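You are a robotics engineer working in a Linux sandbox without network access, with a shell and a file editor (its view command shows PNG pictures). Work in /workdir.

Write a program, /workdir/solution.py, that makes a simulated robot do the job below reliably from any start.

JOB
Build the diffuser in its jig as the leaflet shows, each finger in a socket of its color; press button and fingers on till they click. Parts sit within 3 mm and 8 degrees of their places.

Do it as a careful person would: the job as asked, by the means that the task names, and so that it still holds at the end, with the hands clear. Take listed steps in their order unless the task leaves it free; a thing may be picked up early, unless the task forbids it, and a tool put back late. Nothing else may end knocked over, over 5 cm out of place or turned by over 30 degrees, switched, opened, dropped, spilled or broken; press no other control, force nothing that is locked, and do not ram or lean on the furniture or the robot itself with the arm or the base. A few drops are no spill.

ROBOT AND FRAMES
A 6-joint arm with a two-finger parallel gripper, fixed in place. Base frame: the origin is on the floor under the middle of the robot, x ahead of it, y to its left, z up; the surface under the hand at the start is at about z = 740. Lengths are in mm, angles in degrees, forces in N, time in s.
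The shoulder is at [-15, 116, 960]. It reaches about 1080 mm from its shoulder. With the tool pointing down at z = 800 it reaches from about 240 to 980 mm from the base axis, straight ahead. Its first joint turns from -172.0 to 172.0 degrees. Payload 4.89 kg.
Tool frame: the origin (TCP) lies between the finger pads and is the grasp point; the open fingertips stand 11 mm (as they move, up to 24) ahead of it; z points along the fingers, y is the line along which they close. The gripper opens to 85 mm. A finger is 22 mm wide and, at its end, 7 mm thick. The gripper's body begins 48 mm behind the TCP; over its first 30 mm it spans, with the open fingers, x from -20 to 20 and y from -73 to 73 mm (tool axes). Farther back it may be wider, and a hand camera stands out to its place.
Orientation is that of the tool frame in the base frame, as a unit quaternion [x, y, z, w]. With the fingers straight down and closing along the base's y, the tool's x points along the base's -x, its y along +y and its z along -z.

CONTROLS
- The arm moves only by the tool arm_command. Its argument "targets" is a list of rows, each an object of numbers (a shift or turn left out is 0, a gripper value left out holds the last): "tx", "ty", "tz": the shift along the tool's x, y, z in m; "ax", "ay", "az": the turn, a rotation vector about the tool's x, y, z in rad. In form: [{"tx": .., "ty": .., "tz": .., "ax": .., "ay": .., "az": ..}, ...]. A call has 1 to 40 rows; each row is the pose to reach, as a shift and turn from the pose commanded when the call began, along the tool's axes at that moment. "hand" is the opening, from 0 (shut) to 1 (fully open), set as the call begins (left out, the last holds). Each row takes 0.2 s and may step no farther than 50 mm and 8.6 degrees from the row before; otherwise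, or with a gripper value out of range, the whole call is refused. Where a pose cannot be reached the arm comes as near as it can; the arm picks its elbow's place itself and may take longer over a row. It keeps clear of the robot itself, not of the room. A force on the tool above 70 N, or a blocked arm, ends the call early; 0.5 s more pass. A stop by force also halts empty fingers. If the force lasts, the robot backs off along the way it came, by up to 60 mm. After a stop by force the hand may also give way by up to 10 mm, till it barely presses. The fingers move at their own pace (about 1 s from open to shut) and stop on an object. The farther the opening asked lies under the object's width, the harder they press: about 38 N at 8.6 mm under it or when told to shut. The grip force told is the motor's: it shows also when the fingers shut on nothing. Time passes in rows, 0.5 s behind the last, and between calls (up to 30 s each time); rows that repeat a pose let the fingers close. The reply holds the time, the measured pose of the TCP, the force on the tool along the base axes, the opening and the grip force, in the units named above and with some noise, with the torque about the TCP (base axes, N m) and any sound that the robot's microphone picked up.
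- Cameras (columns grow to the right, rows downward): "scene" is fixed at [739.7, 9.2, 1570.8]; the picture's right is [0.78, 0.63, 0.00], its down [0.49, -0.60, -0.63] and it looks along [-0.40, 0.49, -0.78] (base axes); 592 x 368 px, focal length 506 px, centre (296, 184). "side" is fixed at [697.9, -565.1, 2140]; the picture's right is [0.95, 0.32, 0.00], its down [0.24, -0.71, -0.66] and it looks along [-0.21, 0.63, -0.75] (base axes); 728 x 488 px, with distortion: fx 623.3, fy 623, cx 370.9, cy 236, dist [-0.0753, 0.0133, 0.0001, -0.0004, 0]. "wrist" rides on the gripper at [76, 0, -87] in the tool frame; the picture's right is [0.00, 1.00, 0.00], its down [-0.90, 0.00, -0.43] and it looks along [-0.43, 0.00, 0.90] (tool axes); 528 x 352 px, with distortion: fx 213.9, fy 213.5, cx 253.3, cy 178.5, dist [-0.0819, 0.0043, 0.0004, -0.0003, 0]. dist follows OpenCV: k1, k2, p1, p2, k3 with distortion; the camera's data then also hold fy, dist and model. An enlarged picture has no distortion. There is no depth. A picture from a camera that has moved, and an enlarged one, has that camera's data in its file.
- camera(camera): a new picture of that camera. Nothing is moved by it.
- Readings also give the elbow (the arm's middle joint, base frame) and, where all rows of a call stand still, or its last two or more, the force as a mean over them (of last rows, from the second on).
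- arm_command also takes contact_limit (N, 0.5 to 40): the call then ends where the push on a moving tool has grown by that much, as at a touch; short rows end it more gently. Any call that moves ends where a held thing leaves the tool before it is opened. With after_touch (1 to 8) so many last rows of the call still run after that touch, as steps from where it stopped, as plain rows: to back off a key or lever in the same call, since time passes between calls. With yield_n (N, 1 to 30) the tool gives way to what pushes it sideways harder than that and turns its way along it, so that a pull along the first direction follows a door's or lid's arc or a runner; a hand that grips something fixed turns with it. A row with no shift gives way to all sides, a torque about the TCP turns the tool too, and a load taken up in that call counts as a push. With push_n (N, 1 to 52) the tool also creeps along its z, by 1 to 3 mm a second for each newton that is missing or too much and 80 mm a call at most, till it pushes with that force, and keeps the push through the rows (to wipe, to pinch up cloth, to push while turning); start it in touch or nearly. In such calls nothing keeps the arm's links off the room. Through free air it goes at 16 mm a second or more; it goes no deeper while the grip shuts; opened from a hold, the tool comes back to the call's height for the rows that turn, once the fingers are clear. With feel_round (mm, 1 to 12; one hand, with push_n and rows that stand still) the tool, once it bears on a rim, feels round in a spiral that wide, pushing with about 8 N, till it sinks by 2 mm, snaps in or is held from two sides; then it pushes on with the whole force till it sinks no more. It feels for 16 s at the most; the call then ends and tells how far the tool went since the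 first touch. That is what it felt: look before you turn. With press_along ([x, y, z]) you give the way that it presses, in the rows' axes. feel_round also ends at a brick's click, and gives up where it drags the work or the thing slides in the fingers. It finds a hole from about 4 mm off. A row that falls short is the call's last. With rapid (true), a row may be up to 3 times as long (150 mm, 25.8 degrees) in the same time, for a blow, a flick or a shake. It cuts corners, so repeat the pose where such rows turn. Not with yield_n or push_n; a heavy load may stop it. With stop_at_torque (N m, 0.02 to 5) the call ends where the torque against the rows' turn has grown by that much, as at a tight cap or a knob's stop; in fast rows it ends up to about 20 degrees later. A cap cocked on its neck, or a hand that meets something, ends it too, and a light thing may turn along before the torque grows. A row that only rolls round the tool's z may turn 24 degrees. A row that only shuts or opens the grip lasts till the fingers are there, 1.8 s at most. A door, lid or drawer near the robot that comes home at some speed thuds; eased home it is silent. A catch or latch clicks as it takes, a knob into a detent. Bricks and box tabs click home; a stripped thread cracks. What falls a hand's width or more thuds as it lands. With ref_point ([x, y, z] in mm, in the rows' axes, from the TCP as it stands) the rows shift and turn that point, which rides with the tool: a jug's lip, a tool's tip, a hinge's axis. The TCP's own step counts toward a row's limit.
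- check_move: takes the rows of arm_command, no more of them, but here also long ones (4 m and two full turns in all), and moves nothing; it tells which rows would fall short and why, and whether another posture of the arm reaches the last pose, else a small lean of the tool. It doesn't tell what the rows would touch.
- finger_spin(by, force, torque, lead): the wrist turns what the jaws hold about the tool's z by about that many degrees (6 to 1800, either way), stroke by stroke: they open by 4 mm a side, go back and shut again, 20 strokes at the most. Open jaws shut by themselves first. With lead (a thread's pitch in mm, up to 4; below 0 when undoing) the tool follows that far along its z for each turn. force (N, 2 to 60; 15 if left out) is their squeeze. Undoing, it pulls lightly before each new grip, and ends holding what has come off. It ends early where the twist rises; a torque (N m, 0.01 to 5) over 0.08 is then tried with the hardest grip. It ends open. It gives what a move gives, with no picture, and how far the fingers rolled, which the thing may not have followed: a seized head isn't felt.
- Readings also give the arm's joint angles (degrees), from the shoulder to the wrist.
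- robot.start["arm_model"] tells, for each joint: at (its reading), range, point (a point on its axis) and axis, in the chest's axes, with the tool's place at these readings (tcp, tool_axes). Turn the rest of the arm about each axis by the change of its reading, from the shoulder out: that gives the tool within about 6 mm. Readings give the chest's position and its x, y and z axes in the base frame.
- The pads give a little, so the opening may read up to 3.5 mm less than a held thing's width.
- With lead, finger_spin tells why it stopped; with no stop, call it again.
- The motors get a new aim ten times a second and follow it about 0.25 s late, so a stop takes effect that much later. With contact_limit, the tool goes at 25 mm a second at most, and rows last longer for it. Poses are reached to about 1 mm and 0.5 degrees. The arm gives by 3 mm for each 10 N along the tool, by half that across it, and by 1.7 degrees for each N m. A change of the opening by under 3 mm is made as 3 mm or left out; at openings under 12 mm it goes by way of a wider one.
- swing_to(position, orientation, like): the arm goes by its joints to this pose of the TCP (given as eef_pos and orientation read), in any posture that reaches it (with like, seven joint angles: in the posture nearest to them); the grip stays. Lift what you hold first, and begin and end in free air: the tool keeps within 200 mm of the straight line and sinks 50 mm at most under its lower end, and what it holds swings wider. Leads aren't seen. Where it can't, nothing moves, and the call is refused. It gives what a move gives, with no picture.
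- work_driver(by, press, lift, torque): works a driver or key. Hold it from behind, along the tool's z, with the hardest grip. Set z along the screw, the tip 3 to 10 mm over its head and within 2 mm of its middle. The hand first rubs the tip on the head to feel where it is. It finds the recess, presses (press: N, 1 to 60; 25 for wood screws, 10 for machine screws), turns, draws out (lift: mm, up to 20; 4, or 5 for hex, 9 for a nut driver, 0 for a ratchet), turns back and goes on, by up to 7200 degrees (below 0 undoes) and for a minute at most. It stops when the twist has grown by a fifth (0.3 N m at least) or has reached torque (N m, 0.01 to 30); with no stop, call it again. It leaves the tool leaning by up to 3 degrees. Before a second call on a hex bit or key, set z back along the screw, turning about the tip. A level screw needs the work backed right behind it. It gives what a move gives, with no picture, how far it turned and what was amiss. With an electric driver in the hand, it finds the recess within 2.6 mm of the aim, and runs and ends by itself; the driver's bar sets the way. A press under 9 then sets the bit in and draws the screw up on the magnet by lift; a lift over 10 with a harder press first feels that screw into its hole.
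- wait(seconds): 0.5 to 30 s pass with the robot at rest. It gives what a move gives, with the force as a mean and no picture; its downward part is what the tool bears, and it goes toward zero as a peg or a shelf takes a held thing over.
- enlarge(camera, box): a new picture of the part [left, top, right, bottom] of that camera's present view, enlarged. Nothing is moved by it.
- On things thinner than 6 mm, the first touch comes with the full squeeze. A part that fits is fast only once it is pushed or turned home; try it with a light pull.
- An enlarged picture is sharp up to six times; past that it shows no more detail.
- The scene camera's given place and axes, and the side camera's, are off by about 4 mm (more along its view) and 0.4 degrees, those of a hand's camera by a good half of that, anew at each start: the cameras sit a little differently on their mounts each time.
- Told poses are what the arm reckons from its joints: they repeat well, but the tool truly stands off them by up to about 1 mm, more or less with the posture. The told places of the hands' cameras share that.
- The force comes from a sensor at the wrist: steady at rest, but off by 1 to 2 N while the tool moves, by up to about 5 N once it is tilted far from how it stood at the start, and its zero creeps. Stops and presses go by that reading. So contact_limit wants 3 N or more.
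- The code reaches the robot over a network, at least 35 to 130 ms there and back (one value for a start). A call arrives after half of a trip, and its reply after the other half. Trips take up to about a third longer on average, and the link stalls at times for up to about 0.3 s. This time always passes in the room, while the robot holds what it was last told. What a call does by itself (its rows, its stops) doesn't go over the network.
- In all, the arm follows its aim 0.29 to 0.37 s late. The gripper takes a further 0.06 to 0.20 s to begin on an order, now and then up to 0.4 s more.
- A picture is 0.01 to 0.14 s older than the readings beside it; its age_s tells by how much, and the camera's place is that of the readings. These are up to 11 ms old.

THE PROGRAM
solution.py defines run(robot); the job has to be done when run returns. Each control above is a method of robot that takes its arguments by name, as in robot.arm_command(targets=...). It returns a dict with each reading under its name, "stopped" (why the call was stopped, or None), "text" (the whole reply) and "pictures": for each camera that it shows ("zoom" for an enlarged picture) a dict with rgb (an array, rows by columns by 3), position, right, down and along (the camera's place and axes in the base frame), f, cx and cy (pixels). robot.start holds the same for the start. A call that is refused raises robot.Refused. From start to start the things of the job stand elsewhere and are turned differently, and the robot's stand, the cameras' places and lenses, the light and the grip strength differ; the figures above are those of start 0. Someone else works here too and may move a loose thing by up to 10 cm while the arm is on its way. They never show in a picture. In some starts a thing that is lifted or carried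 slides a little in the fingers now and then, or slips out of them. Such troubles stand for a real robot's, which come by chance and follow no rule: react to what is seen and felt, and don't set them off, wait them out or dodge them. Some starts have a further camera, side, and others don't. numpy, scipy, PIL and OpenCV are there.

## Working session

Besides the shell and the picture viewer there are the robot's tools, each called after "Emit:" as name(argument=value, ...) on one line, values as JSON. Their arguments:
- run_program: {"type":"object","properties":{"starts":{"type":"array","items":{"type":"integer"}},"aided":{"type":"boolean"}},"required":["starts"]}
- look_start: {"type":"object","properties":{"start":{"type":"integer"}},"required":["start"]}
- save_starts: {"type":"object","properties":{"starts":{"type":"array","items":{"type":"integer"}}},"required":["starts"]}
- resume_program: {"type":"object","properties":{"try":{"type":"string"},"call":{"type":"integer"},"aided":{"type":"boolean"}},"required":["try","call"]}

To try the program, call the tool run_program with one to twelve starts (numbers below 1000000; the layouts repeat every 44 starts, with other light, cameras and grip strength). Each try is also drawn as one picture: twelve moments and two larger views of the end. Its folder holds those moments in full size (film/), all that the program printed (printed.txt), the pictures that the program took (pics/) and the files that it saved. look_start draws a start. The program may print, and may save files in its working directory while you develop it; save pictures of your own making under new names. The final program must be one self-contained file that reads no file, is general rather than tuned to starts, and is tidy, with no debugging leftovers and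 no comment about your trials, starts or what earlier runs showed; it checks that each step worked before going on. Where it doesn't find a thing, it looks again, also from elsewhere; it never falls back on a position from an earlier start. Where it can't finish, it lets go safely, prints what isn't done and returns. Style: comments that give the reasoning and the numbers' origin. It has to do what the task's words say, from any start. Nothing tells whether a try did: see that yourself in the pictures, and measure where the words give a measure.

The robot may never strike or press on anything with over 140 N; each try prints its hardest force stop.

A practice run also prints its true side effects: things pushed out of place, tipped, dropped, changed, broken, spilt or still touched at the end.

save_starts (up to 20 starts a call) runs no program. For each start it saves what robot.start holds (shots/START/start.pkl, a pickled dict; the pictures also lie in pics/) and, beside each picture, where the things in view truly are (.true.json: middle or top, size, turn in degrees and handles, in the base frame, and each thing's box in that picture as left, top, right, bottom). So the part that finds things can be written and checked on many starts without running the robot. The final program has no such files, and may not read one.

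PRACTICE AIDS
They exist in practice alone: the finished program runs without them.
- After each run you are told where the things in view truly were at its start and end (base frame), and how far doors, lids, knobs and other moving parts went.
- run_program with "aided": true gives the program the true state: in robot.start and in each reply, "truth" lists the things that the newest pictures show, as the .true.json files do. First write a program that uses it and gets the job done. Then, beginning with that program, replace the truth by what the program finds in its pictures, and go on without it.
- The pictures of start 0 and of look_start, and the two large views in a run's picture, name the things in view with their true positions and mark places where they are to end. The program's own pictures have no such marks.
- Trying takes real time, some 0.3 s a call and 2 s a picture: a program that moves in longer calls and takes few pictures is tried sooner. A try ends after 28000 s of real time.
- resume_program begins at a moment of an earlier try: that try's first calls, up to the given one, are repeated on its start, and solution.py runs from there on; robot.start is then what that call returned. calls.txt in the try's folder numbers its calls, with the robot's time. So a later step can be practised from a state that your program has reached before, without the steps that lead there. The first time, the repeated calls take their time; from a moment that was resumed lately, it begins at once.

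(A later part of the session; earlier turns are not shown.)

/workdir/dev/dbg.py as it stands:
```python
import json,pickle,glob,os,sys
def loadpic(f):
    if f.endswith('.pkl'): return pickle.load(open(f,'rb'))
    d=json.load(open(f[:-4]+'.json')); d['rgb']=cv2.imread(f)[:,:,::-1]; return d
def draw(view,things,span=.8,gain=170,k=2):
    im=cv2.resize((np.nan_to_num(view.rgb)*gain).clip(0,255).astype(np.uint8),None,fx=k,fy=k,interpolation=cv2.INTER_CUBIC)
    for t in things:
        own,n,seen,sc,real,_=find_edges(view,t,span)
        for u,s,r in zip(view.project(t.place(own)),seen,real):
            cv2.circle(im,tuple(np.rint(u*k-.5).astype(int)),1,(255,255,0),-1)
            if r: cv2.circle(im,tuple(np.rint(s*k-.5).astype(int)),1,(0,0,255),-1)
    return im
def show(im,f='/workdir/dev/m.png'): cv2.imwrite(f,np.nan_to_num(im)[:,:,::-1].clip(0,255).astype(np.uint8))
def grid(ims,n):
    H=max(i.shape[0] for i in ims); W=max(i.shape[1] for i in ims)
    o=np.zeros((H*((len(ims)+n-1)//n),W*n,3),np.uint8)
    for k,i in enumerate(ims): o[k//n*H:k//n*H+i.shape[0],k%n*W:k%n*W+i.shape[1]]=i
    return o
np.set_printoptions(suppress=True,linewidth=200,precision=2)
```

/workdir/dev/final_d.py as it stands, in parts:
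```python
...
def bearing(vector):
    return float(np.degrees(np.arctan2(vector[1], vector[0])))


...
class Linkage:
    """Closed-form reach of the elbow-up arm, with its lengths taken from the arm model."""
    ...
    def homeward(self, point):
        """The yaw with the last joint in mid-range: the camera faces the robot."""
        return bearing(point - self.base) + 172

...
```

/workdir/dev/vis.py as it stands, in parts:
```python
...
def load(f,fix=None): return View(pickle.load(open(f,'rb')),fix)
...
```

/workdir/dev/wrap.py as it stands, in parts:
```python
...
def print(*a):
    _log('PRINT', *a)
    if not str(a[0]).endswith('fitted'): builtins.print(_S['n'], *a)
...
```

Emit:
run_program(starts=[3036,3037,3038,3039,3040,3041,3042,3043,3044,3045,3046])

```text
start 3036: the program ran to its end; ended at 656 s after 403 calls; force stops 0; side effects: none; picture: runs/055_start3036/film.png
truly, at the start (base frame, mm): air baffle middle [319.0, 487.0, 752.0], turned -5.0 degrees; face plate middle [372.0, 697.0, 751.0], turned -56.0 degrees; center button middle [214.0, 464.0, 749.0], turned 72.0 degrees; long finger middle [660.0, 427.0, 747.0], turned 38.0 degrees; long finger middle [560.0, 633.0, 747.0], turned 38.0 degrees; long finger middle [575.0, 535.0, 747.0], turned -103.0 degrees; short finger middle [652.0, 538.0, 747.0], turned 92.0 degrees; short finger middle [311.0, 600.0, 747.0], turned 137.0 degrees; short finger middle [392.0, 390.0, 747.0], turned 75.0 degrees; red gift box lid flap middle [450.0, 222.0, 741.0], turned to -0.0 degrees (shut 90.0, open 0.0); diffuser bowl middle [456.0, 555.0, 796.0], turned -45.0 degrees; red gift box lid middle [510.0, 162.0, 741.0], turned to -0.0 degrees (shut 90.0, open 0.0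); red gift box right lid wing middle [584.0, 240.0, 741.0], turned to 0.0 degrees (shut 90.0, open 0.0); red gift box left lid wing middle [432.0, 87.0, 741.0], turned to 0.0 degrees (shut 90.0, open 0.0)
truly, at the end (base frame, mm): air baffle middle [456.0, 554.0, 809.0], turned -13.0 degrees; face plate middle [456.0, 555.0, 830.0], turned -46.0 degrees; center button middle [456.0, 555.0, 850.0], turned 56.0 degrees; long finger middle [428.0, 527.0, 842.0], turned -52.0 degrees; long finger middle [495.0, 544.0, 842.0], turned 94.0 degrees; long finger middle [447.0, 594.0, 842.0], turned -164.0 degrees; short finger middle [485.0, 583.0, 836.0], turned 13.0 degrees; short finger middle [466.0, 516.0, 836.0], turned 97.0 degrees; short finger middle [418.0, 566.0, 836.0], turned -44.0 degrees; diffuser bowl middle [456.0, 554.0, 796.0], turned -44.0 degrees; red gift box lid flap middle [450.0, 222.0, 741.0], turned to -0.0 degrees (shut 90.0, open 0.0); lamp lens middle [179.0, 652.0, 753.0], turned -45.0 degrees; medium roller middle [229.0, 703.0, 771.0], turned -45.0 degrees; red gift box lid middle [510.0, 162.0, 741.0], turned to -0.0 degrees (shut 90.0, open 0.0); red gift box right lid wing middle [584.0, 240.0, 741.0], turned to 0.0 degrees (shut 90.0, open 0.0); heat dial middle [135.0, 695.0, 748.0], turned -5.0 degrees
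truly, parts that move: red gift box lid flap turns from 90 (shut) to 0 (open) degrees: -0 at the start, -0 to -0 on the way, -0 at the end; red gift box lid turns from 90 (shut) to 0 (open) degrees: -0 at the start, -0 to -0 on the way, -0 at the end; red gift box right lid wing turns from 90 (shut) to 0 (open) degrees: 0 at the start, 0 to 0 on the way, 0 at the end; red gift box left lid wing turns from 90 (shut) to 0 (open) degrees: 0 at the start, 0 to 0 on the way, 0 at the end; red gift box right back ear turns from 90 (shut) to 0 (open) degrees: 0 at the start, 0 to 0 on the way, 0 at the end; red gift box back wall turns from 90 (shut) to 0 (open) degrees: -0 at the start, -0 to -0 on the way, -0 at the end
air baffle fitted
face plate fitted
centre button fitted
long finger fitted
long finger fitted
long finger fitted
short finger fitted
short finger fitted
short finger fitted

start 3037: the program ran to its end; ended at 704 s after 417 calls; force stops 0; side effects: none; picture: runs/055_start3037/film.png
truly, at the start (base frame, mm): air baffle middle [345.0, 594.0, 752.0], turned -172.0 degrees; face plate middle [419.0, 680.0, 751.0], turned -52.0 degrees; center button middle [453.0, 339.0, 749.0], turned 39.0 degrees; long finger middle [651.0, 527.0, 747.0], turned 24.0 degrees; long finger middle [419.0, 487.0, 747.0], turned 106.0 degrees; long finger middle [372.0, 436.0, 747.0], turned -139.0 degrees; short finger middle [429.0, 417.0, 747.0], turned -137.0 degrees; short finger middle [305.0, 498.0, 747.0], turned 40.0 degrees; short finger middle [768.0, 469.0, 747.0], turned 174.0 degrees; red gift box lid middle [581.0, 162.0, 741.0], turned to -0.0 degrees (shut 90.0, open 0.0); red gift box lid flap middle [520.0, 222.0, 741.0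], turned to -0.0 degrees (shut 90.0, open 0.0); red gift box left lid wing middle [502.0, 87.0, 741.0], turned to 0.0 degrees (shut 90.0, open 0.0); red gift box back wall middle [644.0, 98.0, 741.0], turned to -0.0 degrees (shut 90.0, open 0.0); red gift box right lid wing middle [655.0, 240.0, 741.0], turned to 0.0 degrees (shut 90.0, open 0.0); red gift box left back ear middle [562.0, 11.0, 741.0], turned to 0.0 degrees (shut 90.0, open 0.0); red gift box right back ear middle [731.0, 181.0, 741.0], turned to 0.0 degrees (shut 90.0, open 0.0)
truly, at the end (base frame, mm): air baffle middle [527.0, 555.0, 809.0], turned 158.0 degrees; face plate middle [526.0, 555.0, 830.0], turned -45.0 degrees; center button middle [526.0, 555.0, 850.0], turned 49.0 degrees; long finger middle [565.0, 545.0, 842.0], turned -117.0 degrees; long finger middle [516.0, 594.0, 842.0], turned -71.0 degrees; long finger middle [498.0, 527.0, 842.0], turned 69.0 degrees; short finger middle [555.0, 584.0, 836.0], turned -18.0 degrees; short finger middle [488.0, 565.0, 836.0], turned -131.0 degrees; short finger middle [537.0, 517.0, 836.0], turned 71.0 degrees; diffuser bowl middle [526.0, 555.0, 796.0], turned -44.0 degrees; red gift box lid flap middle [520.0, 222.0, 741.0], turned to -0.0 degrees (shut 90.0, open 0.0); lamp lens middle [249.0, 652.0, 753.0], turned -45.0 degrees; medium roller middle [300.0, 703.0, 771.0], turned -45.0 degrees; red gift box lid middle [581.0, 162.0, 741.0], turned to -0.0 degrees (shut 90.0, open 0.0); red gift box right lid wing middle [655.0, 240.0, 741.0], turned to 0.0 degrees (shut 90.0, open 0.0); heat dial middle [205.0, 695.0, 748.0], turned -5.0 degrees
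truly, parts that move: red gift box lid turns from 90 (shut) to 0 (open) degrees: -0 at the start, -0 to -0 on the way, -0 at the end; red gift box lid flap turns from 90 (shut) to 0 (open) degrees: -0 at the start, -0 to -0 on the way, -0 at the end; red gift box left lid wing turns from 90 (shut) to 0 (open) degrees: 0 at the start, 0 to 0 on the way, 0 at the end; red gift box back wall turns from 90 (shut) to 0 (open) degrees: -0 at the start, -0 to -0 on the way, -0 at the end; red gift box right lid wing turns from 90 (shut) to 0 (open) degrees: 0 at the start, 0 to 0 on the way, 0 at the end; red gift box left back ear turns from 90 (shut) to 0 (open) degrees: 0 at the start, 0 to 0 on the way, 0 at the end; red gift box right back ear turns from 90 (shut) to 0 (open) degrees: 0 at the start, 0 to 0 on the way, 0 at the end
trying again: the air baffle slipped out of the hand
trying again: there is no room to take the air baffle
air baffle fitted
face plate fitted
centre button fitted
long finger fitted
trying again: the long finger slipped out of the hand
long finger fitted
long finger fitted
short finger fitted
short finger fitted
short finger fitted

start 3038: the program ran to its end; ended at 611 s after 368 calls; force stops 0; side effects: none; picture: runs/055_start3038/film.png
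truly, at the start (base frame, mm): air baffle middle [248.0, 675.0, 752.0], turned 59.0 degrees; face plate middle [371.0, 813.0, 751.0], turned -47.0 degrees; center button middle [580.0, 728.0, 749.0], turned -169.0 degrees; long finger middle [631.0, 687.0, 747.0], turned 65.0 degrees; long finger middle [371.0, 511.0, 747.0], turned -165.0 degrees; long finger middle [306.0, 545.0, 747.0], turned -82.0 degrees; short finger middle [395.0, 412.0, 747.0], turned -139.0 degrees; short finger middle [352.0, 617.0, 747.0], turned -2.0 degrees; short finger middle [512.0, 824.0, 747.0], turned 40.0 degrees; red gift box lid flap middle [450.0, 363.0, 741.0], turned to -0.0 degrees (shut 90.0, open 0.0); red gift box lid middle [510.0, 303.0, 741.0], turned to -0.0 degrees (shut 90.0, open 0.0); red gift box right lid wing middle [584.0, 382.0, 741.0], turned to 0.0 degrees (shut 90.0, open 0.0); red gift box back wall middle [574.0, 239.0, 741.0], turned to -0.0 degrees (shut 90.0, open 0.0); red gift box left lid wing middle [432.0, 229.0, 741.0], turned to 0.0 degrees (shut 90.0, open 0.0); red gift box right back ear middle [661.0, 322.0, 741.0], turned to 0.0 degrees (shut 90.0, open 0.0); folding brush middle [695.0, 412.0, 750.0], turned -42.0 degrees
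truly, at the end (base frame, mm): air baffle middle [456.0, 696.0, 809.0], turned 45.0 degrees; face plate middle [456.0, 696.0, 830.0], turned -45.0 degrees; center button middle [456.0, 696.0, 850.0], turned -163.0 degrees; long finger middle [445.0, 734.0, 842.0], turned 87.0 degrees; long finger middle [428.0, 667.0, 842.0], turned -56.0 degrees; long finger middle [495.0, 685.0, 842.0], turned 3.0 degrees; short finger middle [466.0, 657.0, 836.0], turned 107.0 degrees; short finger middle [417.0, 706.0, 836.0], turned 24.0 degrees; short finger middle [484.0, 724.0, 836.0], turned 64.0 degrees; diffuser bowl middle [456.0, 696.0, 796.0], turned -45.0 degrees; red gift box lid flap middle [450.0, 363.0, 741.0], turned to -0.0 degrees (shut 90.0, open 0.0); lamp lens middle [179.0, 793.0, 753.0], turned -45.0 degrees; medium roller middle [229.0, 844.0, 771.0], turned -45.0 degrees; red gift box lid middle [510.0, 303.0, 741.0], turned to -0.0 degrees (shut 90.0, open 0.0); red gift box right lid wing middle [584.0, 382.0, 741.0], turned to 0.0 degrees (shut 90.0, open 0.0); red gift box left lid wing middle [432.0, 229.0, 741.0], turned to 0.0 degrees (shut 90.0, open 0.0)
truly, parts that move: red gift box lid flap turns from 90 (shut) to 0 (open) degrees: -0 at the start, -0 to -0 on the way, -0 at the end; red gift box lid turns from 90 (shut) to 0 (open) degrees: -0 at the start, -0 to -0 on the way, -0 at the end; red gift box right lid wing turns from 90 (shut) to 0 (open) degrees: 0 at the start, 0 to 0 on the way, 0 at the end; red gift box back wall turns from 90 (shut) to 0 (open) degrees: -0 at the start, -0 to -0 on the way, -0 at the end; red gift box left lid wing turns from 90 (shut) to 0 (open) degrees: 0 at the start, 0 to 0 on the way, 0 at the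 end; red gift box right back ear turns from 90 (shut) to 0 (open) degrees: 0 at the start, 0 to 0 on the way, 0 at the end; red gift box left back ear turns from 90 (shut) to 0 (open) degrees: 0 at the start, 0 to 0 on the way, 0 at the end
air baffle fitted
face plate fitted
centre button fitted
long finger fitted
long finger fitted
long finger fitted
short finger fitted
short finger fitted
short finger fitted

start 3039: the program ran to its end; ended at 751 s after 432 calls; force stops 0; side effects: none; picture: runs/055_start3039/film.png
truly, at the start (base frame, mm): air baffle middle [216.0, 449.0, 752.0], turned -164.0 degrees; face plate middle [358.0, 697.0, 751.0], turned -139.0 degrees; center button middle [317.0, 474.0, 749.0], turned 8.0 degrees; long finger middle [540.0, 330.0, 747.0], turned 176.0 degrees; long finger middle [394.0, 470.0, 747.0], turned 150.0 degrees; long finger middle [412.0, 362.0, 747.0], turned -175.0 degrees; short finger middle [480.0, 354.0, 747.0], turned -42.0 degrees; short finger middle [326.0, 602.0, 747.0], turned -46.0 degrees; short finger middle [323.0, 549.0, 747.0], turned 108.0 degrees; diffuser bowl middle [456.0, 555.0, 796.0], turned -45.0 degrees; red gift box lid flap middle [450.0, 222.0, 741.0], turned to -0.0 degrees (shut 90.0, open 0.0); red gift box lid middle [510.0, 162.0, 741.0], turned to -0.0 degrees (shut 90.0, open 0.0); red gift box left lid wing middle [432.0, 87.0, 741.0], turned to 0.0 degrees (shut 90.0, open 0.0); red gift box right lid wing middle [584.0, 240.0, 741.0], turned to 0.0 degrees (shut 90.0, open 0.0); lamp lens middle [179.0, 652.0, 753.0], turned -45.0 degrees
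truly, at the end (base frame, mm): air baffle middle [456.0, 555.0, 809.0], turned 180.0 degrees; face plate middle [456.0, 555.0, 830.0], turned -166.0 degrees; center button middle [456.0, 555.0, 850.0], turned 2.0 degrees; long finger middle [427.0, 527.0, 842.0], turned -74.0 degrees; long finger middle [447.0, 594.0, 842.0], turned 68.0 degrees; long finger middle [495.0, 544.0, 842.0], turned -32.0 degrees; short finger middle [291.0, 416.0, 747.0], turned 171.0 degrees; short finger middle [466.0, 516.0, 836.0], turned -18.0 degrees; short finger middle [485.0, 583.0, 836.0], turned -57.0 degrees; diffuser bowl middle [456.0, 555.0, 796.0], turned -44.0 degrees; red gift box lid flap middle [450.0, 222.0, 741.0], turned to -0.0 degrees (shut 90.0, open 0.0); lamp lens middle [179.0, 652.0, 753.0], turned -45.0 degrees; medium roller middle [229.0, 703.0, 771.0], turned -45.0 degrees; red gift box lid middle [510.0, 162.0, 741.0], turned to -0.0 degrees (shut 90.0, open 0.0); red gift box right lid wing middle [584.0, 240.0, 741.0], turned to 0.0 degrees (shut 90.0, open 0.0); heat dial middle [135.0, 695.0, 748.0], turned -5.0 degrees
truly, parts that move: red gift box lid flap turns from 90 (shut) to 0 (open) degrees: -0 at the start, -0 to -0 on the way, -0 at the end; red gift box lid turns from 90 (shut) to 0 (open) degrees: -0 at the start, -0 to -0 on the way, -0 at the end; red gift box left lid wing turns from 90 (shut) to 0 (open) degrees: 0 at the start, 0 to 0 on the way, 0 at the end; red gift box right lid wing turns from 90 (shut) to 0 (open) degrees: 0 at the start, 0 to 0 on the way, 0 at the end; red gift box right back ear turns from 90 (shut) to 0 (open) degrees: 0 at the start, 0 to 0 on the way, 0 at the end; red gift box back wall turns from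 90 (shut) to 0 (open) degrees: -0 at the start, -0 to -0 on the way, -0 at the end
air baffle fitted
face plate fitted
centre button fitted
long finger fitted
long finger fitted
long finger fitted
short finger fitted
trying again: the short finger slipped out of the hand
short finger fitted
trying again: the short finger slipped out of the hand
trying again: the short finger is no longer where it was
trying again: the short finger slipped out of the hand
trying again: no short finger was found
trying again: no short finger was found
trying again: no short finger was found
trying again: no short finger was found
trying again: no short finger was found
trying again: no short finger was found
trying again: no short finger was found
Stopped: a step failed ten times. Not fitted: short finger.
trying again: no clear way there
trying again: no clear way there
trying again: no clear way there
trying again: no clear way there
trying again: no clear way there
trying again: no clear way there
trying again: no clear way there
trying again: no clear way there
trying again: no clear way there
trying again: no clear way there
Could not withdraw: a step failed ten times.

start 3040: the program ran to its end; ended at 609 s after 357 calls; force stops 0; side effects: none; picture: runs/055_start3040/film.png
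truly, at the start (base frame, mm): air baffle middle [400.0, 658.0, 752.0], turned -54.0 degrees; face plate middle [474.0, 777.0, 751.0], turned -47.0 degrees; center button middle [341.0, 533.0, 749.0], turned 83.0 degrees; long finger middle [476.0, 439.0, 747.0], turned -135.0 degrees; long finger middle [510.0, 383.0, 747.0], turned -74.0 degrees; long finger middle [340.0, 614.0, 747.0], turned -77.0 degrees; short finger middle [672.0, 571.0, 747.0], turned 133.0 degrees; short finger middle [661.0, 637.0, 747.0], turned 94.0 degrees; short finger middle [353.0, 472.0, 747.0], turned -112.0 degrees; diffuser bowl middle [527.0, 626.0, 796.0], turned -45.0 degrees; red gift box lid flap middle [520.0, 293.0, 741.0], turned to -0.0 degrees (shut 90.0, open 0.0); lamp lens middle [249.0, 722.0, 753.0], turned -45.0 degrees
truly, at the end (base frame, mm): air baffle middle [526.0, 626.0, 809.0], turned -50.0 degrees; face plate middle [526.0, 625.0, 830.0], turned -46.0 degrees; center button middle [527.0, 625.0, 850.0], turned 73.0 degrees; long finger middle [516.0, 664.0, 842.0], turned 41.0 degrees; long finger middle [497.0, 597.0, 842.0], turned 22.0 degrees; long finger middle [565.0, 615.0, 842.0], turned 23.0 degrees; short finger middle [488.0, 636.0, 836.0], turned -45.0 degrees; short finger middle [555.0, 653.0, 836.0], turned -23.0 degrees; short finger middle [536.0, 587.0, 836.0], turned 140.0 degrees; diffuser bowl middle [527.0, 625.0, 796.0], turned -46.0 degrees; red gift box lid flap middle [520.0, 293.0, 741.0], turned to -0.0 degrees (shut 90.0, open 0.0); lamp lens middle [249.0, 722.0, 753.0], turned -45.0 degrees; medium roller middle [300.0, 773.0, 771.0], turned -45.0 degrees; red gift box lid middle [581.0, 232.0, 741.0], turned to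 -0.0 degrees (shut 90.0, open 0.0); red gift box right lid wing middle [655.0, 311.0, 741.0], turned to 0.0 degrees (shut 90.0, open 0.0); red gift box left lid wing middle [502.0, 158.0, 741.0], turned to 0.0 degrees (shut 90.0, open 0.0)
truly, parts that move: red gift box lid flap turns from 90 (shut) to 0 (open) degrees: -0 at the start, -0 to -0 on the way, -0 at the end; red gift box right lid wing turns from 90 (shut) to 0 (open) degrees: 0 at the start, 0 to 0 on the way, 0 at the end; red gift box lid turns from 90 (shut) to 0 (open) degrees: -0 at the start, -0 to -0 on the way, -0 at the end; red gift box right back ear turns from 90 (shut) to 0 (open) degrees: 0 at the start, 0 to 0 on the way, 0 at the end; red gift box back wall turns from 90 (shut) to 0 (open) degrees: -0 at the start, -0 to -0 on the way, -0 at the end; red gift box left lid wing turns from 90 (shut) to 0 (open) degrees: 0 at the start, 0 to 0 on the way, 0 at the end
air baffle fitted
face plate fitted
centre button fitted
long finger fitted
long finger fitted
long finger fitted
short finger fitted
short finger fitted
short finger fitted

start 3041: the program ran to its end; ended at 670 s after 386 calls; force stops 0; side effects: none; picture: runs/055_start3041/film.png
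truly, at the start (base frame, mm): air baffle middle [268.0, 533.0, 752.0], turned -170.0 degrees; face plate middle [358.0, 838.0, 751.0], turned -48.0 degrees; center button middle [266.0, 777.0, 749.0], turned -34.0 degrees; long finger middle [394.0, 399.0, 747.0], turned -80.0 degrees; long finger middle [325.0, 467.0, 747.0], turned -74.0 degrees; long finger middle [312.0, 629.0, 747.0], turned 88.0 degrees; short finger middle [479.0, 762.0, 747.0], turned 19.0 degrees; short finger middle [591.0, 451.0, 747.0], turned 118.0 degrees; short finger middle [537.0, 673.0, 747.0], turned -12.0 degrees
truly, at the end (base frame, mm): air baffle middle [420.0, 661.0, 809.0], turned -176.0 degrees; face plate middle [420.0, 661.0, 830.0], turned -44.0 degrees; center button middle [421.0, 661.0, 850.0], turned -92.0 degrees; long finger middle [393.0, 632.0, 842.0], turned 30.0 degrees; long finger middle [459.0, 651.0, 842.0], turned 128.0 degrees; long finger middle [409.0, 699.0, 842.0], turned 81.0 degrees; short finger middle [382.0, 670.0, 836.0], turned 26.0 degrees; short finger middle [431.0, 622.0, 836.0], turned 4.0 degrees; short finger middle [448.0, 689.0, 836.0], turned 72.0 degrees; diffuser bowl middle [421.0, 661.0, 796.0], turned -44.0 degrees; red gift box lid flap middle [414.0, 328.0, 741.0], turned to -0.0 degrees (shut 90.0, open 0.0); lamp lens middle [143.0, 758.0, 753.0], turned -45.0 degrees; medium roller middle [194.0, 809.0, 771.0], turned -45.0 degrees; red gift box lid middle [475.0, 268.0, 741.0], turned to -0.0 degrees (shut 90.0, open 0.0); red gift box right lid wing middle [549.0, 346.0, 741.0], turned to 0.0 degrees (shut 90.0, open 0.0); red gift box left lid wing middle [396.0, 193.0, 741.0], turned to 0.0 degrees (shut 90.0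, open 0.0)
truly, parts that move: red gift box right lid wing turns from 90 (shut) to 0 (open) degrees: 0 at the start, 0 to 0 on the way, 0 at the end; red gift box lid flap turns from 90 (shut) to 0 (open) degrees: -0 at the start, -0 to -0 on the way, -0 at the end; red gift box lid turns from 90 (shut) to 0 (open) degrees: -0 at the start, -0 to -0 on the way, -0 at the end; red gift box right back ear turns from 90 (shut) to 0 (open) degrees: 0 at the start, 0 to 0 on the way, 0 at the end; red gift box back wall turns from 90 (shut) to 0 (open) degrees: -0 at the start, -0 to -0 on the way, -0 at the end; red gift box left lid wing turns from 90 (shut) to 0 (open) degrees: 0 at the start, 0 to 0 on the way, 0 at the end
air baffle fitted
face plate fitted
centre button fitted
long finger fitted
long finger fitted
long finger fitted
short finger fitted
short finger fitted
short finger fitted

start 3042: the program ran to its end; ended at 572 s after 364 calls; force stops 0; side effects: none; picture: runs/055_start3042/film.png
truly, at the start (base frame, mm): air baffle middle [295.0, 468.0, 752.0], turned 71.0 degrees; face plate middle [318.0, 784.0, 751.0], turned -38.0 degrees; center button middle [354.0, 500.0, 749.0], turned 52.0 degrees; long finger middle [256.0, 694.0, 747.0], turned 162.0 degrees; long finger middle [447.0, 729.0, 747.0], turned -87.0 degrees; long finger middle [254.0, 611.0, 747.0], turned -108.0 degrees; short finger middle [232.0, 499.0, 747.0], turned 78.0 degrees; short finger middle [557.0, 589.0, 747.0], turned -152.0 degrees; short finger middle [257.0, 389.0, 747.0], turned -152.0 degrees; red gift box right back ear middle [590.0, 252.0, 741.0], turned to 0.0 degrees (shut 90.0, open 0.0); red gift box back wall middle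 [503.0, 169.0, 741.0], turned to -0.0 degrees (shut 90.0, open 0.0); red gift box right lid wing middle [514.0, 311.0, 741.0], turned to 0.0 degrees (shut 90.0, open 0.0); red gift box right side middle [655.0, 186.0, 741.0], turned to -0.0 degrees (shut 90.0, open 0.0); folding brush middle [624.0, 342.0, 750.0], turned -42.0 degrees; red gift box lid middle [439.0, 232.0, 741.0], turned to -0.0 degrees (shut 90.0, open 0.0); red gift box middle [570.0, 101.0, 741.0], turned 45.0 degrees
truly, at the end (base frame, mm): air baffle middle [386.0, 625.0, 809.0], turned 76.0 degrees; face plate middle [385.0, 626.0, 830.0], turned -45.0 degrees; center button middle [386.0, 625.0, 850.0], turned 54.0 degrees; long finger middle [424.0, 615.0, 842.0], turned 0.0 degrees; long finger middle [375.0, 664.0, 842.0], turned 153.0 degrees; long finger middle [357.0, 597.0, 842.0], turned 43.0 degrees; short finger middle [413.0, 654.0, 836.0], turned -99.0 degrees; short finger middle [396.0, 587.0, 836.0], turned 77.0 degrees; short finger middle [347.0, 636.0, 836.0], turned 155.0 degrees; diffuser bowl middle [386.0, 625.0, 796.0], turned -45.0 degrees; red gift box lid flap middle [379.0, 293.0, 741.0], turned to -0.0 degrees (shut 90.0, open 0.0); lamp lens middle [108.0, 722.0, 753.0], turned -45.0 degrees; medium roller middle [159.0, 773.0, 771.0], turned -45.0 degrees; red gift box lid middle [439.0, 232.0, 741.0], turned to -0.0 degrees (shut 90.0, open 0.0); red gift box right lid wing middle [514.0, 311.0, 741.0], turned to 0.0 degrees (shut 90.0, open 0.0); red gift box left lid wing middle [361.0, 158.0, 741.0], turned to 0.0 degrees (shut 90.0, open 0.0)
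truly, parts that move: red gift box right back ear turns from 90 (shut) to 0 (open) degrees: 0 at the start, 0 to 0 on the way, 0 at the end; red gift box back wall turns from 90 (shut) to 0 (open) degrees: -0 at the start, -0 to -0 on the way, -0 at the end; red gift box right lid wing turns from 90 (shut) to 0 (open) degrees: 0 at the start, 0 to 0 on the way, 0 at the end; red gift box right side turns from 90 (shut) to 0 (open) degrees: -0 at the start, -0 to -0 on the way, -0 at the end; red gift box lid turns from 90 (shut) to 0 (open) degrees: -0 at the start, -0 to -0 on the way, -0 at the end; red gift box lid flap turns from 90 (shut) to 0 (open) degrees: -0 at the start, -0 to -0 on the way, -0 at the end; red gift box left lid wing turns from 90 (shut) to 0 (open) degrees: 0 at the start, 0 to 0 on the way, 0 at the end; red gift box left back ear turns from 90 (shut) to 0 (open) degrees: 0 at the start, 0 to 0 on the way, 0 at the end
air baffle fitted
face plate fitted
centre button fitted
long finger fitted
long finger fitted
long finger fitted
short finger fitted
short finger fitted
short finger fitted

start 3043: the program ran to its end; ended at 681 s after 398 calls; force stops 0; side effects: none; picture: runs/055_start3043/film.png
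truly, at the start (base frame, mm): air baffle middle [611.0, 635.0, 752.0], turned -55.0 degrees; face plate middle [388.0, 715.0, 751.0], turned -132.0 degrees; center button middle [327.0, 406.0, 749.0], turned -164.0 degrees; long finger middle [528.0, 358.0, 747.0], turned -13.0 degrees; long finger middle [573.0, 689.0, 747.0], turned 59.0 degrees; long finger middle [670.0, 547.0, 747.0], turned -180.0 degrees; short finger middle [324.0, 539.0, 747.0], turned 135.0 degrees; short finger middle [466.0, 478.0, 747.0], turned 105.0 degrees; short finger middle [415.0, 540.0, 747.0], turned 151.0 degrees
truly, at the end (base frame, mm): air baffle middle [492.0, 591.0, 809.0], turned -50.0 degrees; face plate middle [492.0, 591.0, 830.0], turned -165.0 degrees; center button middle [492.0, 590.0, 850.0], turned -165.0 degrees; long finger middle [464.0, 562.0, 842.0], turned 70.0 degrees; long finger middle [482.0, 629.0, 842.0], turned 140.0 degrees; long finger middle [531.0, 580.0, 842.0], turned -134.0 degrees; short finger middle [520.0, 619.0, 836.0], turned 29.0 degrees; short finger middle [453.0, 601.0, 836.0], turned -30.0 degrees; short finger middle [502.0, 552.0, 836.0], turned 43.0 degrees; diffuser bowl middle [492.0, 590.0, 796.0], turned -44.0 degrees; red gift box lid flap middle [485.0, 257.0, 741.0], turned to -0.0 degrees (shut 90.0, open 0.0); lamp lens middle [214.0, 687.0, 753.0], turned -45.0 degrees; medium roller middle [265.0, 738.0, 771.0], turned -45.0 degrees; red gift box lid middle [545.0, 197.0, 741.0], turned to -0.0 degrees (shut 90.0, open 0.0); red gift box right lid wing middle [620.0, 276.0, 741.0], turned to 0.0 degrees (shut 90.0, open 0.0); red gift box left lid wing middle [467.0, 123.0, 741.0], turned to 0.0 degrees (shut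 90.0, open 0.0)
truly, parts that move: red gift box right lid wing turns from 90 (shut) to 0 (open) degrees: 0 at the start, 0 to 0 on the way, 0 at the end; red gift box lid flap turns from 90 (shut) to 0 (open) degrees: -0 at the start, -0 to -0 on the way, -0 at the end; red gift box lid turns from 90 (shut) to 0 (open) degrees: -0 at the start, -0 to -0 on the way, -0 at the end; red gift box right back ear turns from 90 (shut) to 0 (open) degrees: 0 at the start, 0 to 0 on the way, 0 at the end; red gift box back wall turns from 90 (shut) to 0 (open) degrees: -0 at the start, -0 to -0 on the way, -0 at the end; red gift box left lid wing turns from 90 (shut) to 0 (open) degrees: 0 at the start, 0 to 0 on the way, 0 at the end
air baffle fitted
face plate fitted
centre button fitted
long finger fitted
long finger fitted
long finger fitted
short finger fitted
short finger fitted
short finger fitted

start 3044: the program ran to its end; ended at 664 s after 394 calls; force stops 0; side effects: none; picture: runs/055_start3044/film.png
truly, at the start (base frame, mm): air baffle middle [378.0, 513.0, 752.0], turned 51.0 degrees; face plate middle [488.0, 740.0, 751.0], turned -40.0 degrees; center button middle [745.0, 435.0, 749.0], turned 159.0 degrees; long finger middle [564.0, 673.0, 747.0], turned 70.0 degrees; long finger middle [675.0, 586.0, 747.0], turned -148.0 degrees; long finger middle [398.0, 368.0, 747.0], turned -141.0 degrees; short finger middle [374.0, 242.0, 747.0], turned 178.0 degrees; short finger middle [465.0, 367.0, 747.0], turned 137.0 degrees; short finger middle [445.0, 608.0, 747.0], turned 143.0 degrees; red gift box back wall middle [532.0, 89.0, 741.0], turned to -0.0 degrees (shut 90.0, open 0.0); red gift box middle [618.0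, 46.0, 741.0], turned 64.0 degrees; red gift box right back ear middle [588.0, 195.0, 741.0], turned to 0.0 degrees (shut 90.0, open 0.0); red gift box lid middle [452.0, 129.0, 741.0], turned to -0.0 degrees (shut 90.0, open 0.0); red gift box right side middle [671.0, 154.0, 741.0], turned to -0.0 degrees (shut 90.0, open 0.0); red gift box left back ear middle [481.0, -20.0, 741.0], turned to 0.0 degrees (shut 90.0, open 0.0); red gift box right lid wing middle [497.0, 227.0, 741.0], turned to 0.0 degrees (shut 90.0, open 0.0)
truly, at the end (base frame, mm): air baffle middle [527.0, 555.0, 809.0], turned 44.0 degrees; face plate middle [526.0, 555.0, 830.0], turned -45.0 degrees; center button middle [527.0, 555.0, 850.0], turned 179.0 degrees; long finger middle [498.0, 526.0, 842.0], turned -16.0 degrees; long finger middle [516.0, 593.0, 842.0], turned 73.0 degrees; long finger middle [565.0, 544.0, 842.0], turned -11.0 degrees; short finger middle [554.0, 583.0, 836.0], turned 34.0 degrees; short finger middle [537.0, 516.0, 836.0], turned 27.0 degrees; short finger middle [488.0, 565.0, 836.0], turned -72.0 degrees; diffuser bowl middle [527.0, 555.0, 796.0], turned -43.0 degrees; red gift box right lid wing middle [498.0, 228.0, 742.0], turned to 0.1 degrees (shut 90.0, open 0.0); red gift box lid flap middle [376.0, 169.0, 742.0], turned to -0.0 degrees (shut 90.0, open 0.0); lamp lens middle [249.0, 652.0, 753.0], turned -45.0 degrees; red gift box lid middle [452.0, 131.0, 742.0], turned to 0.0 degrees (shut 90.0, open 0.0); medium roller middle [300.0, 703.0, 771.0], turned -45.0 degrees; red gift box right back ear middle [589.0, 196.0, 742.0], turned to -0.0 degrees (shut 90.0, open 0.0)
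truly, parts that move: red gift box back wall turns from 90 (shut) to 0 (open) degrees: -0 at the start, -0 to -0 on the way, -0 at the end; red gift box right back ear turns from 90 (shut) to 0 (open) degrees: 0 at the start, 0 to 0 on the way, -0 at the end; red gift box lid turns from 90 (shut) to 0 (open) degrees: -0 at the start, -0 to -0 on the way, 0 at the end; red gift box right side turns from 90 (shut) to 0 (open) degrees: -0 at the start, -0 to 0.1 on the way, 0.1 at the end; red gift box left back ear turns from 90 (shut) to 0 (open) degrees: 0 at the start, 0 to 0 on the way, -0 at the end; red gift box right lid wing turns from 90 (shut) to 0 (open) degrees: 0 at the start, 0 to 0.1 on the way, 0.1 at the end; red gift box right front ear turns from 90 (shut) to 0 (open) degrees: -0 at the start, -0 to -0 on the way, 0 at the end; red gift box lid flap turns from 90 (shut) to 0 (open) degrees: 0 at the start, -0.1 to 0 on the way, -0 at the end
air baffle fitted
face plate fitted
centre button fitted
long finger fitted
long finger fitted
long finger fitted
trying again: the short finger slipped out of the hand
short finger fitted
short finger fitted
short finger fitted

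start 3045: the program ran to its end; ended at 721 s after 418 calls; force stops 0; side effects: none; picture: runs/055_start3045/film.png
truly, at the start (base frame, mm): air baffle middle [351.0, 568.0, 752.0], turned 158.0 degrees; face plate middle [332.0, 795.0, 751.0], turned -35.0 degrees; center button middle [680.0, 600.0, 749.0], turned 124.0 degrees; long finger middle [612.0, 483.0, 747.0], turned -58.0 degrees; long finger middle [260.0, 658.0, 747.0], turned -157.0 degrees; long finger middle [386.0, 423.0, 747.0], turned 8.0 degrees; short finger middle [411.0, 493.0, 747.0], turned 4.0 degrees; short finger middle [582.0, 650.0, 747.0], turned 58.0 degrees; short finger middle [589.0, 705.0, 747.0], turned 141.0 degrees
truly, at the end (base frame, mm): air baffle middle [456.0, 697.0, 809.0], turned 157.0 degrees; face plate middle [456.0, 696.0, 830.0], turned -45.0 degrees; center button middle [456.0, 696.0, 850.0], turned 141.0 degrees; long finger middle [445.0, 735.0, 842.0], turned -118.0 degrees; long finger middle [495.0, 686.0, 842.0], turned 30.0 degrees; long finger middle [428.0, 668.0, 842.0], turned -164.0 degrees; short finger middle [466.0, 658.0, 836.0], turned -114.0 degrees; short finger middle [417.0, 706.0, 836.0], turned 2.0 degrees; short finger middle [484.0, 725.0, 836.0], turned 38.0 degrees; diffuser bowl middle [456.0, 696.0, 796.0], turned -44.0 degrees; red gift box lid flap middle [450.0, 363.0, 741.0], turned to -0.0 degrees (shut 90.0, open 0.0); lamp lens middle [179.0, 793.0, 753.0], turned -45.0 degrees; medium roller middle [229.0, 844.0, 771.0], turned -45.0 degrees; red gift box lid middle [510.0, 303.0, 741.0], turned to -0.0 degrees (shut 90.0, open 0.0); red gift box right lid wing middle [584.0, 382.0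, 741.0], turned to 0.0 degrees (shut 90.0, open 0.0); red gift box left lid wing middle [432.0, 229.0, 741.0], turned to 0.0 degrees (shut 90.0, open 0.0)
truly, parts that move: red gift box right lid wing turns from 90 (shut) to 0 (open) degrees: 0 at the start, 0 to 0 on the way, 0 at the end; red gift box lid flap turns from 90 (shut) to 0 (open) degrees: -0 at the start, -0 to -0 on the way, -0 at the end; red gift box right back ear turns from 90 (shut) to 0 (open) degrees: 0 at the start, 0 to 0 on the way, 0 at the end; red gift box lid turns from 90 (shut) to 0 (open) degrees: -0 at the start, -0 to -0 on the way, -0 at the end; red gift box back wall turns from 90 (shut) to 0 (open) degrees: -0 at the start, -0 to -0 on the way, -0 at the end; red gift box left lid wing turns from 90 (shut) to 0 (open) degrees: 0 at the start, 0 to 0 on the way, 0 at the end; red gift box right side turns from 90 (shut) to 0 (open) degrees: -0 at the start, -0 to -0 on the way, -0 at the end
air baffle fitted
face plate fitted
centre button fitted
long finger fitted
long finger fitted
trying again: the long finger slipped out of the hand
trying again: the long finger slipped out of the hand
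long finger fitted
short finger fitted
short finger fitted
short finger fitted

start 3046: the program ran to its end; ended at 706 s after 418 calls; force stops 0; side effects: none; picture: runs/055_start3046/film.png
truly, at the start (base frame, mm): air baffle middle [325.0, 404.0, 752.0], turned 4.0 degrees; face plate middle [383.0, 775.0, 751.0], turned -42.0 degrees; center button middle [310.0, 613.0, 749.0], turned 81.0 degrees; long finger middle [596.0, 396.0, 747.0], turned -44.0 degrees; long finger middle [625.0, 648.0, 747.0], turned 34.0 degrees; long finger middle [573.0, 591.0, 747.0], turned 150.0 degrees; short finger middle [513.0, 734.0, 747.0], turned 179.0 degrees; short finger middle [286.0, 704.0, 747.0], turned 25.0 degrees; short finger middle [679.0, 506.0, 747.0], turned -122.0 degrees; diffuser bowl middle [456.0, 626.0, 796.0], turned -45.0 degrees; lamp lens middle [179.0, 722.0, 753.0], turned -45.0 degrees; medium roller middle [229.0, 773.0, 771.0], turned -45.0 degrees; heat dial middle [135.0, 766.0, 748.0], turned -5.0 degrees; small roller middle [186.0, 817.0, 771.0], turned -45.0 degrees; large roller middle [280.0, 824.0, 771.0], turned -45.0 degrees; small roller middle [91.0, 810.0, 771.0], turned -45.0 degrees
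truly, at the end (base frame, mm): air baffle middle [456.0, 625.0, 809.0], turned 14.0 degrees; face plate middle [456.0, 625.0, 830.0], turned -46.0 degrees; center button middle [456.0, 625.0, 850.0], turned 71.0 degrees; long finger middle [427.0, 597.0, 842.0], turned 99.0 degrees; long finger middle [494.0, 615.0, 842.0], turned -23.0 degrees; long finger middle [446.0, 664.0, 842.0], turned 89.0 degrees; short finger middle [417.0, 636.0, 836.0], turned -23.0 degrees; short finger middle [466.0, 587.0, 836.0], turned -88.0 degrees; short finger middle [484.0, 653.0, 836.0], turned 75.0 degrees; diffuser bowl middle [456.0, 625.0, 796.0], turned -44.0 degrees; red gift box lid flap middle [450.0, 293.0, 741.0], turned to -0.0 degrees (shut 90.0, open 0.0); lamp lens middle [179.0, 722.0, 753.0], turned -45.0 degrees; medium roller middle [229.0, 773.0, 771.0], turned -45.0 degrees; red gift box lid middle [510.0, 232.0, 741.0], turned to -0.0 degrees (shut 90.0, open 0.0); red gift box right lid wing middle [584.0, 311.0, 741.0], turned to 0.0 degrees (shut 90.0, open 0.0); heat dial middle [135.0, 766.0, 748.0], turned -5.0 degrees
truly, parts that move: red gift box right lid wing turns from 90 (shut) to 0 (open) degrees: 0 at the start, 0 to 0 on the way, 0 at the end; red gift box lid flap turns from 90 (shut) to 0 (open) degrees: -0 at the start, -0 to -0 on the way, -0 at the end; red gift box right back ear turns from 90 (shut) to 0 (open) degrees: 0 at the start, 0 to 0 on the way, 0 at the end; red gift box lid turns from 90 (shut) to 0 (open) degrees: -0 at the start, -0 to -0 on the way, -0 at the end; red gift box back wall turns from 90 (shut) to 0 (open) degrees: -0 at the start, -0 to -0 on the way, -0 at the end; red gift box left lid wing turns from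 90 (shut) to 0 (open) degrees: 0 at the start, 0 to 0 on the way, 0 at the end; red gift box left back ear turns from 90 (shut) to 0 (open) degrees: 0 at the start, 0 to 0 on the way, 0 at the end; red gift box right side turns from 90 (shut) to 0 (open) degrees: -0 at the start, -0 to -0 on the way, -0 at the end
trying again: the air baffle is no longer where it was
air baffle fitted
face plate fitted
centre button fitted
trying again: the long finger slipped out of the hand
long finger fitted
long finger fitted
long finger fitted
short finger fitted
short finger fitted
short finger fitted
```

View /workdir/runs/055_start3039/film.png

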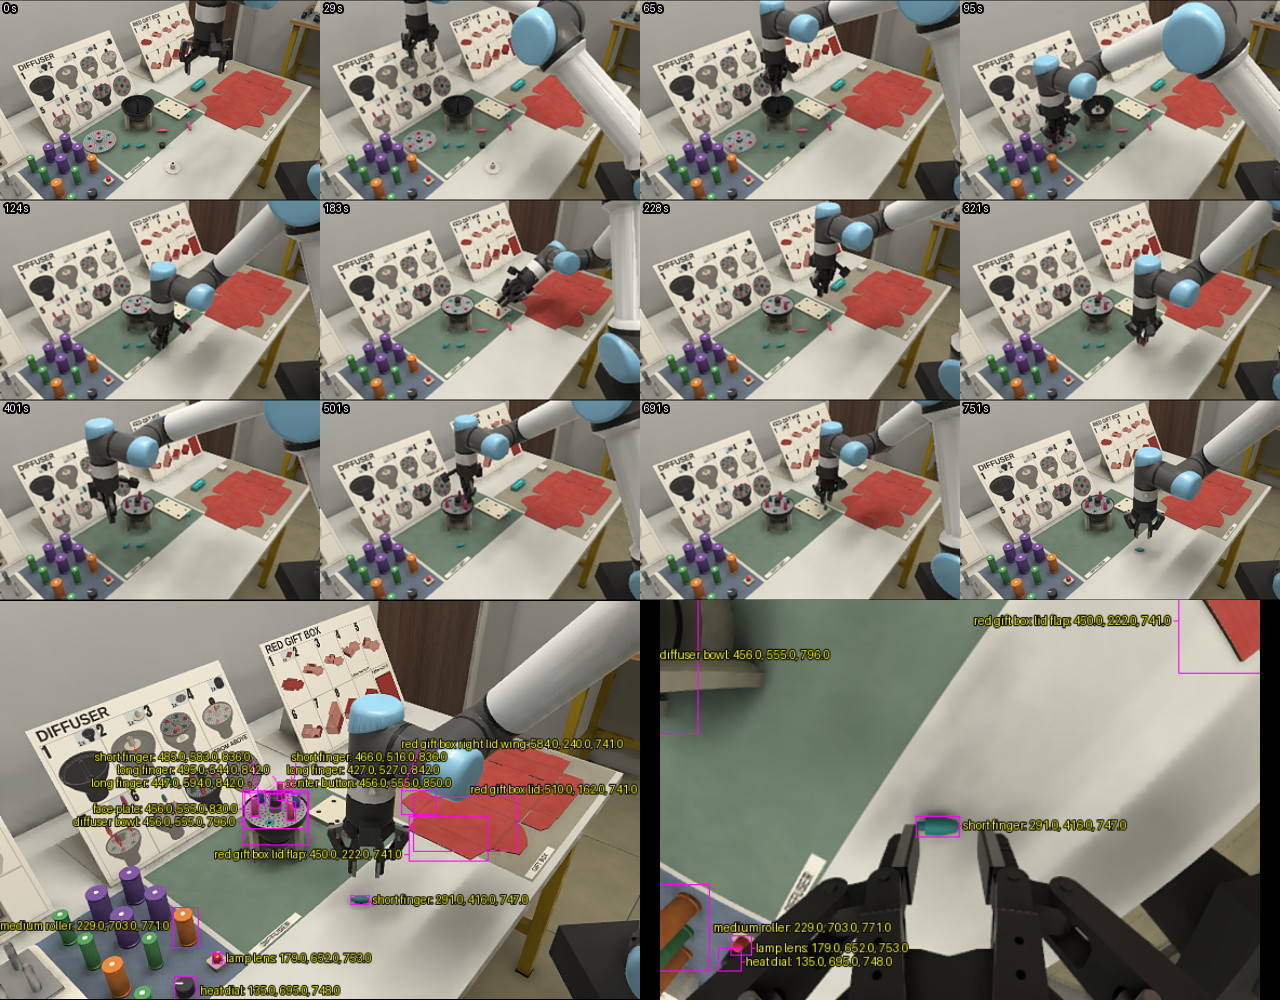

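```bash
cd /workdir/runs/055_start3039; ls; ls pics | tail -5; tail -22 calls.txt | cut -c1-260
```

```text
calls.txt
film
film.png
pics
printed.txt
solution.py
471_zoom.png
472_zoom.json
472_zoom.png
474_zoom.json
474_zoom.png
411 701.2 s arm_command
412 703.5 s arm_command
413 703.6 s enlarge
414 707.6 s arm_command
415 707.7 s enlarge
416 708.0 s enlarge
417 711.3 s arm_command
418 714.0 s arm_command
419 714.2 s enlarge
420 717.9 s arm_command
421 718.0 s enlarge
422 721.5 s arm_command
423 721.6 s enlarge
424 721.9 s enlarge
425 726.2 s arm_command
426 726.4 s enlarge
427 728.3 s arm_command
428 729.7 s arm_command
429 731.4 s arm_command
430 748.0 s arm_command
431 749.4 s arm_command
432 750.7 s arm_command
```

```bash
cd /workdir/dev; cat > t49.py <<'E'
exec(open('/workdir/dev/load.py').read())
s=pickle.load(open('/workdir/shots/3/start.pkl','rb')); L=Linkage(s)
print(L.base)
for n in (471,472,474):
    d=json.load(open(f'/workdir/runs/055_start3039/pics/{n}_zoom.json'))
    print(n,d['position'],np.round(d['right'],3),np.round(d['along'],3), 'yaw',bearing(np.array(d['right']))+90,'home',L.homeward(np.array([291,416,0])))
E
python3 t49.py; cat > ../solution.py <<'E'
def run(robot):
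    print(robot.start["text"]); print(list(robot.start))
E
```

```text
[ 60.    0.  959.9]
471 [515.9, 458.8, 987.2] [0.25 0.97 0.  ] [ 0.41 -0.11 -0.9 ] yaw 165.40925821061884 home 232.95709130380453
472 [515.9, 458.8, 987.2] [0.25 0.97 0.  ] [ 0.41 -0.11 -0.9 ] yaw 165.40925821061884 home 232.95709130380453
474 [518.5, 518.3, 891.0] [0.93 0.38 0.  ] [ 0.16 -0.4  -0.9 ] yaw 112.16103954730471 home 232.95709130380453
```

Emit:
resume_program(try="055_start3039", call=430)

```text
start 3039: the program ran to its end; ended at 748 s after 0 calls; force stops 0; side effects: none; picture: runs/056_start3039/film.png
truly, at the start (base frame, mm): air baffle middle [216.0, 449.0, 752.0], turned -164.0 degrees; face plate middle [358.0, 697.0, 751.0], turned -139.0 degrees; center button middle [317.0, 474.0, 749.0], turned 8.0 degrees; long finger middle [540.0, 330.0, 747.0], turned 176.0 degrees; long finger middle [394.0, 470.0, 747.0], turned 150.0 degrees; long finger middle [412.0, 362.0, 747.0], turned -175.0 degrees; short finger middle [480.0, 354.0, 747.0], turned -42.0 degrees; short finger middle [326.0, 602.0, 747.0], turned -46.0 degrees; short finger middle [323.0, 549.0, 747.0], turned 108.0 degrees; diffuser bowl middle [456.0, 555.0, 796.0], turned -45.0 degrees; red gift box lid flap middle [450.0, 222.0, 741.0], turned to -0.0 degrees (shut 90.0, open 0.0); red gift box lid middle [510.0, 162.0, 741.0], turned to -0.0 degrees (shut 90.0, open 0.0); red gift box left lid wing middle [432.0, 87.0, 741.0], turned to 0.0 degrees (shut 90.0, open 0.0); red gift box right lid wing middle [584.0, 240.0, 741.0], turned to 0.0 degrees (shut 90.0, open 0.0); lamp lens middle [179.0, 652.0, 753.0], turned -45.0 degrees
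truly, at the end (base frame, mm): air baffle middle [456.0, 555.0, 809.0], turned 180.0 degrees; face plate middle [456.0, 555.0, 830.0], turned -166.0 degrees; center button middle [456.0, 555.0, 850.0], turned 2.0 degrees; long finger middle [427.0, 527.0, 842.0], turned -74.0 degrees; long finger middle [447.0, 594.0, 842.0], turned 68.0 degrees; long finger middle [495.0, 544.0, 842.0], turned -32.0 degrees; short finger middle [291.0, 416.0, 747.0], turned 171.0 degrees; short finger middle [466.0, 516.0, 836.0], turned -18.0 degrees; short finger middle [485.0, 583.0, 836.0], turned -57.0 degrees; diffuser bowl middle [456.0, 555.0, 796.0], turned -44.0 degrees; red gift box lid flap middle [450.0, 222.0, 741.0], turned to -0.0 degrees (shut 90.0, open 0.0); lamp lens middle [179.0, 652.0, 753.0], turned -45.0 degrees; medium roller middle [229.0, 703.0, 771.0], turned -45.0 degrees; red gift box lid middle [510.0, 162.0, 741.0], turned to -0.0 degrees (shut 90.0, open 0.0); red gift box right lid wing middle [584.0, 240.0, 741.0], turned to 0.0 degrees (shut 90.0, open 0.0); heat dial middle [135.0, 695.0, 748.0], turned -5.0 degrees
truly, parts that move: red gift box lid flap turns from 90 (shut) to 0 (open) degrees: -0 at the start, -0 to -0 on the way, -0 at the end; red gift box lid turns from 90 (shut) to 0 (open) degrees: -0 at the start, -0 to -0 on the way, -0 at the end; red gift box left lid wing turns from 90 (shut) to 0 (open) degrees: 0 at the start, 0 to 0 on the way, 0 at the end; red gift box right lid wing turns from 90 (shut) to 0 (open) degrees: 0 at the start, 0 to 0 on the way, 0 at the end; red gift box right back ear turns from 90 (shut) to 0 (open) degrees: 0 at the start, 0 to 0 on the way, 0 at the end; red gift box back wall turns from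 90 (shut) to 0 (open) degrees: -0 at the start, -0 to -0 on the way, -0 at the end
time: 748.0
eef_pos: [307.6, 405.2, 799.7]
orientation: [0.997, -0.072, 0.001, 0.0]
contact_force: [0.9, 0.2, 0.6]
moment: [-0.04, 0.14, 0.0]
gripper_width: 0.0
finger_force: 18.9
joint angles: [42.2, 18.2, 0.0, 127.1, 145.3, 90.1, -129.5]
elbow: [153.1, 94.0, 1364.0]
joints allow a turn about the tool's z of: [300.0, -40.0]
chest position: [0.2, -0.2, 960.0]
chest axes: [[1.0, 0.0, 0.0], [0.0, 1.0, 0.0001], [0.0, -0.0001, 1.0]]
stopped in row 37: the held thing left the tool; the commanded pose is now the measured one
['stopped', 'text', 'time', 'eef_pos', 'orientation', 'contact_force', 'moment', 'gripper_width', 'finger_force', 'joint angles', 'elbow', "joints allow a turn about the tool's z of", 'chest position', 'chest axes', 'stopped in row 37', 'pictures', 'arm_model']
```

```bash
cd /workdir/dev; cp final_d.py ../solution.py
```

```text
(no output)
```

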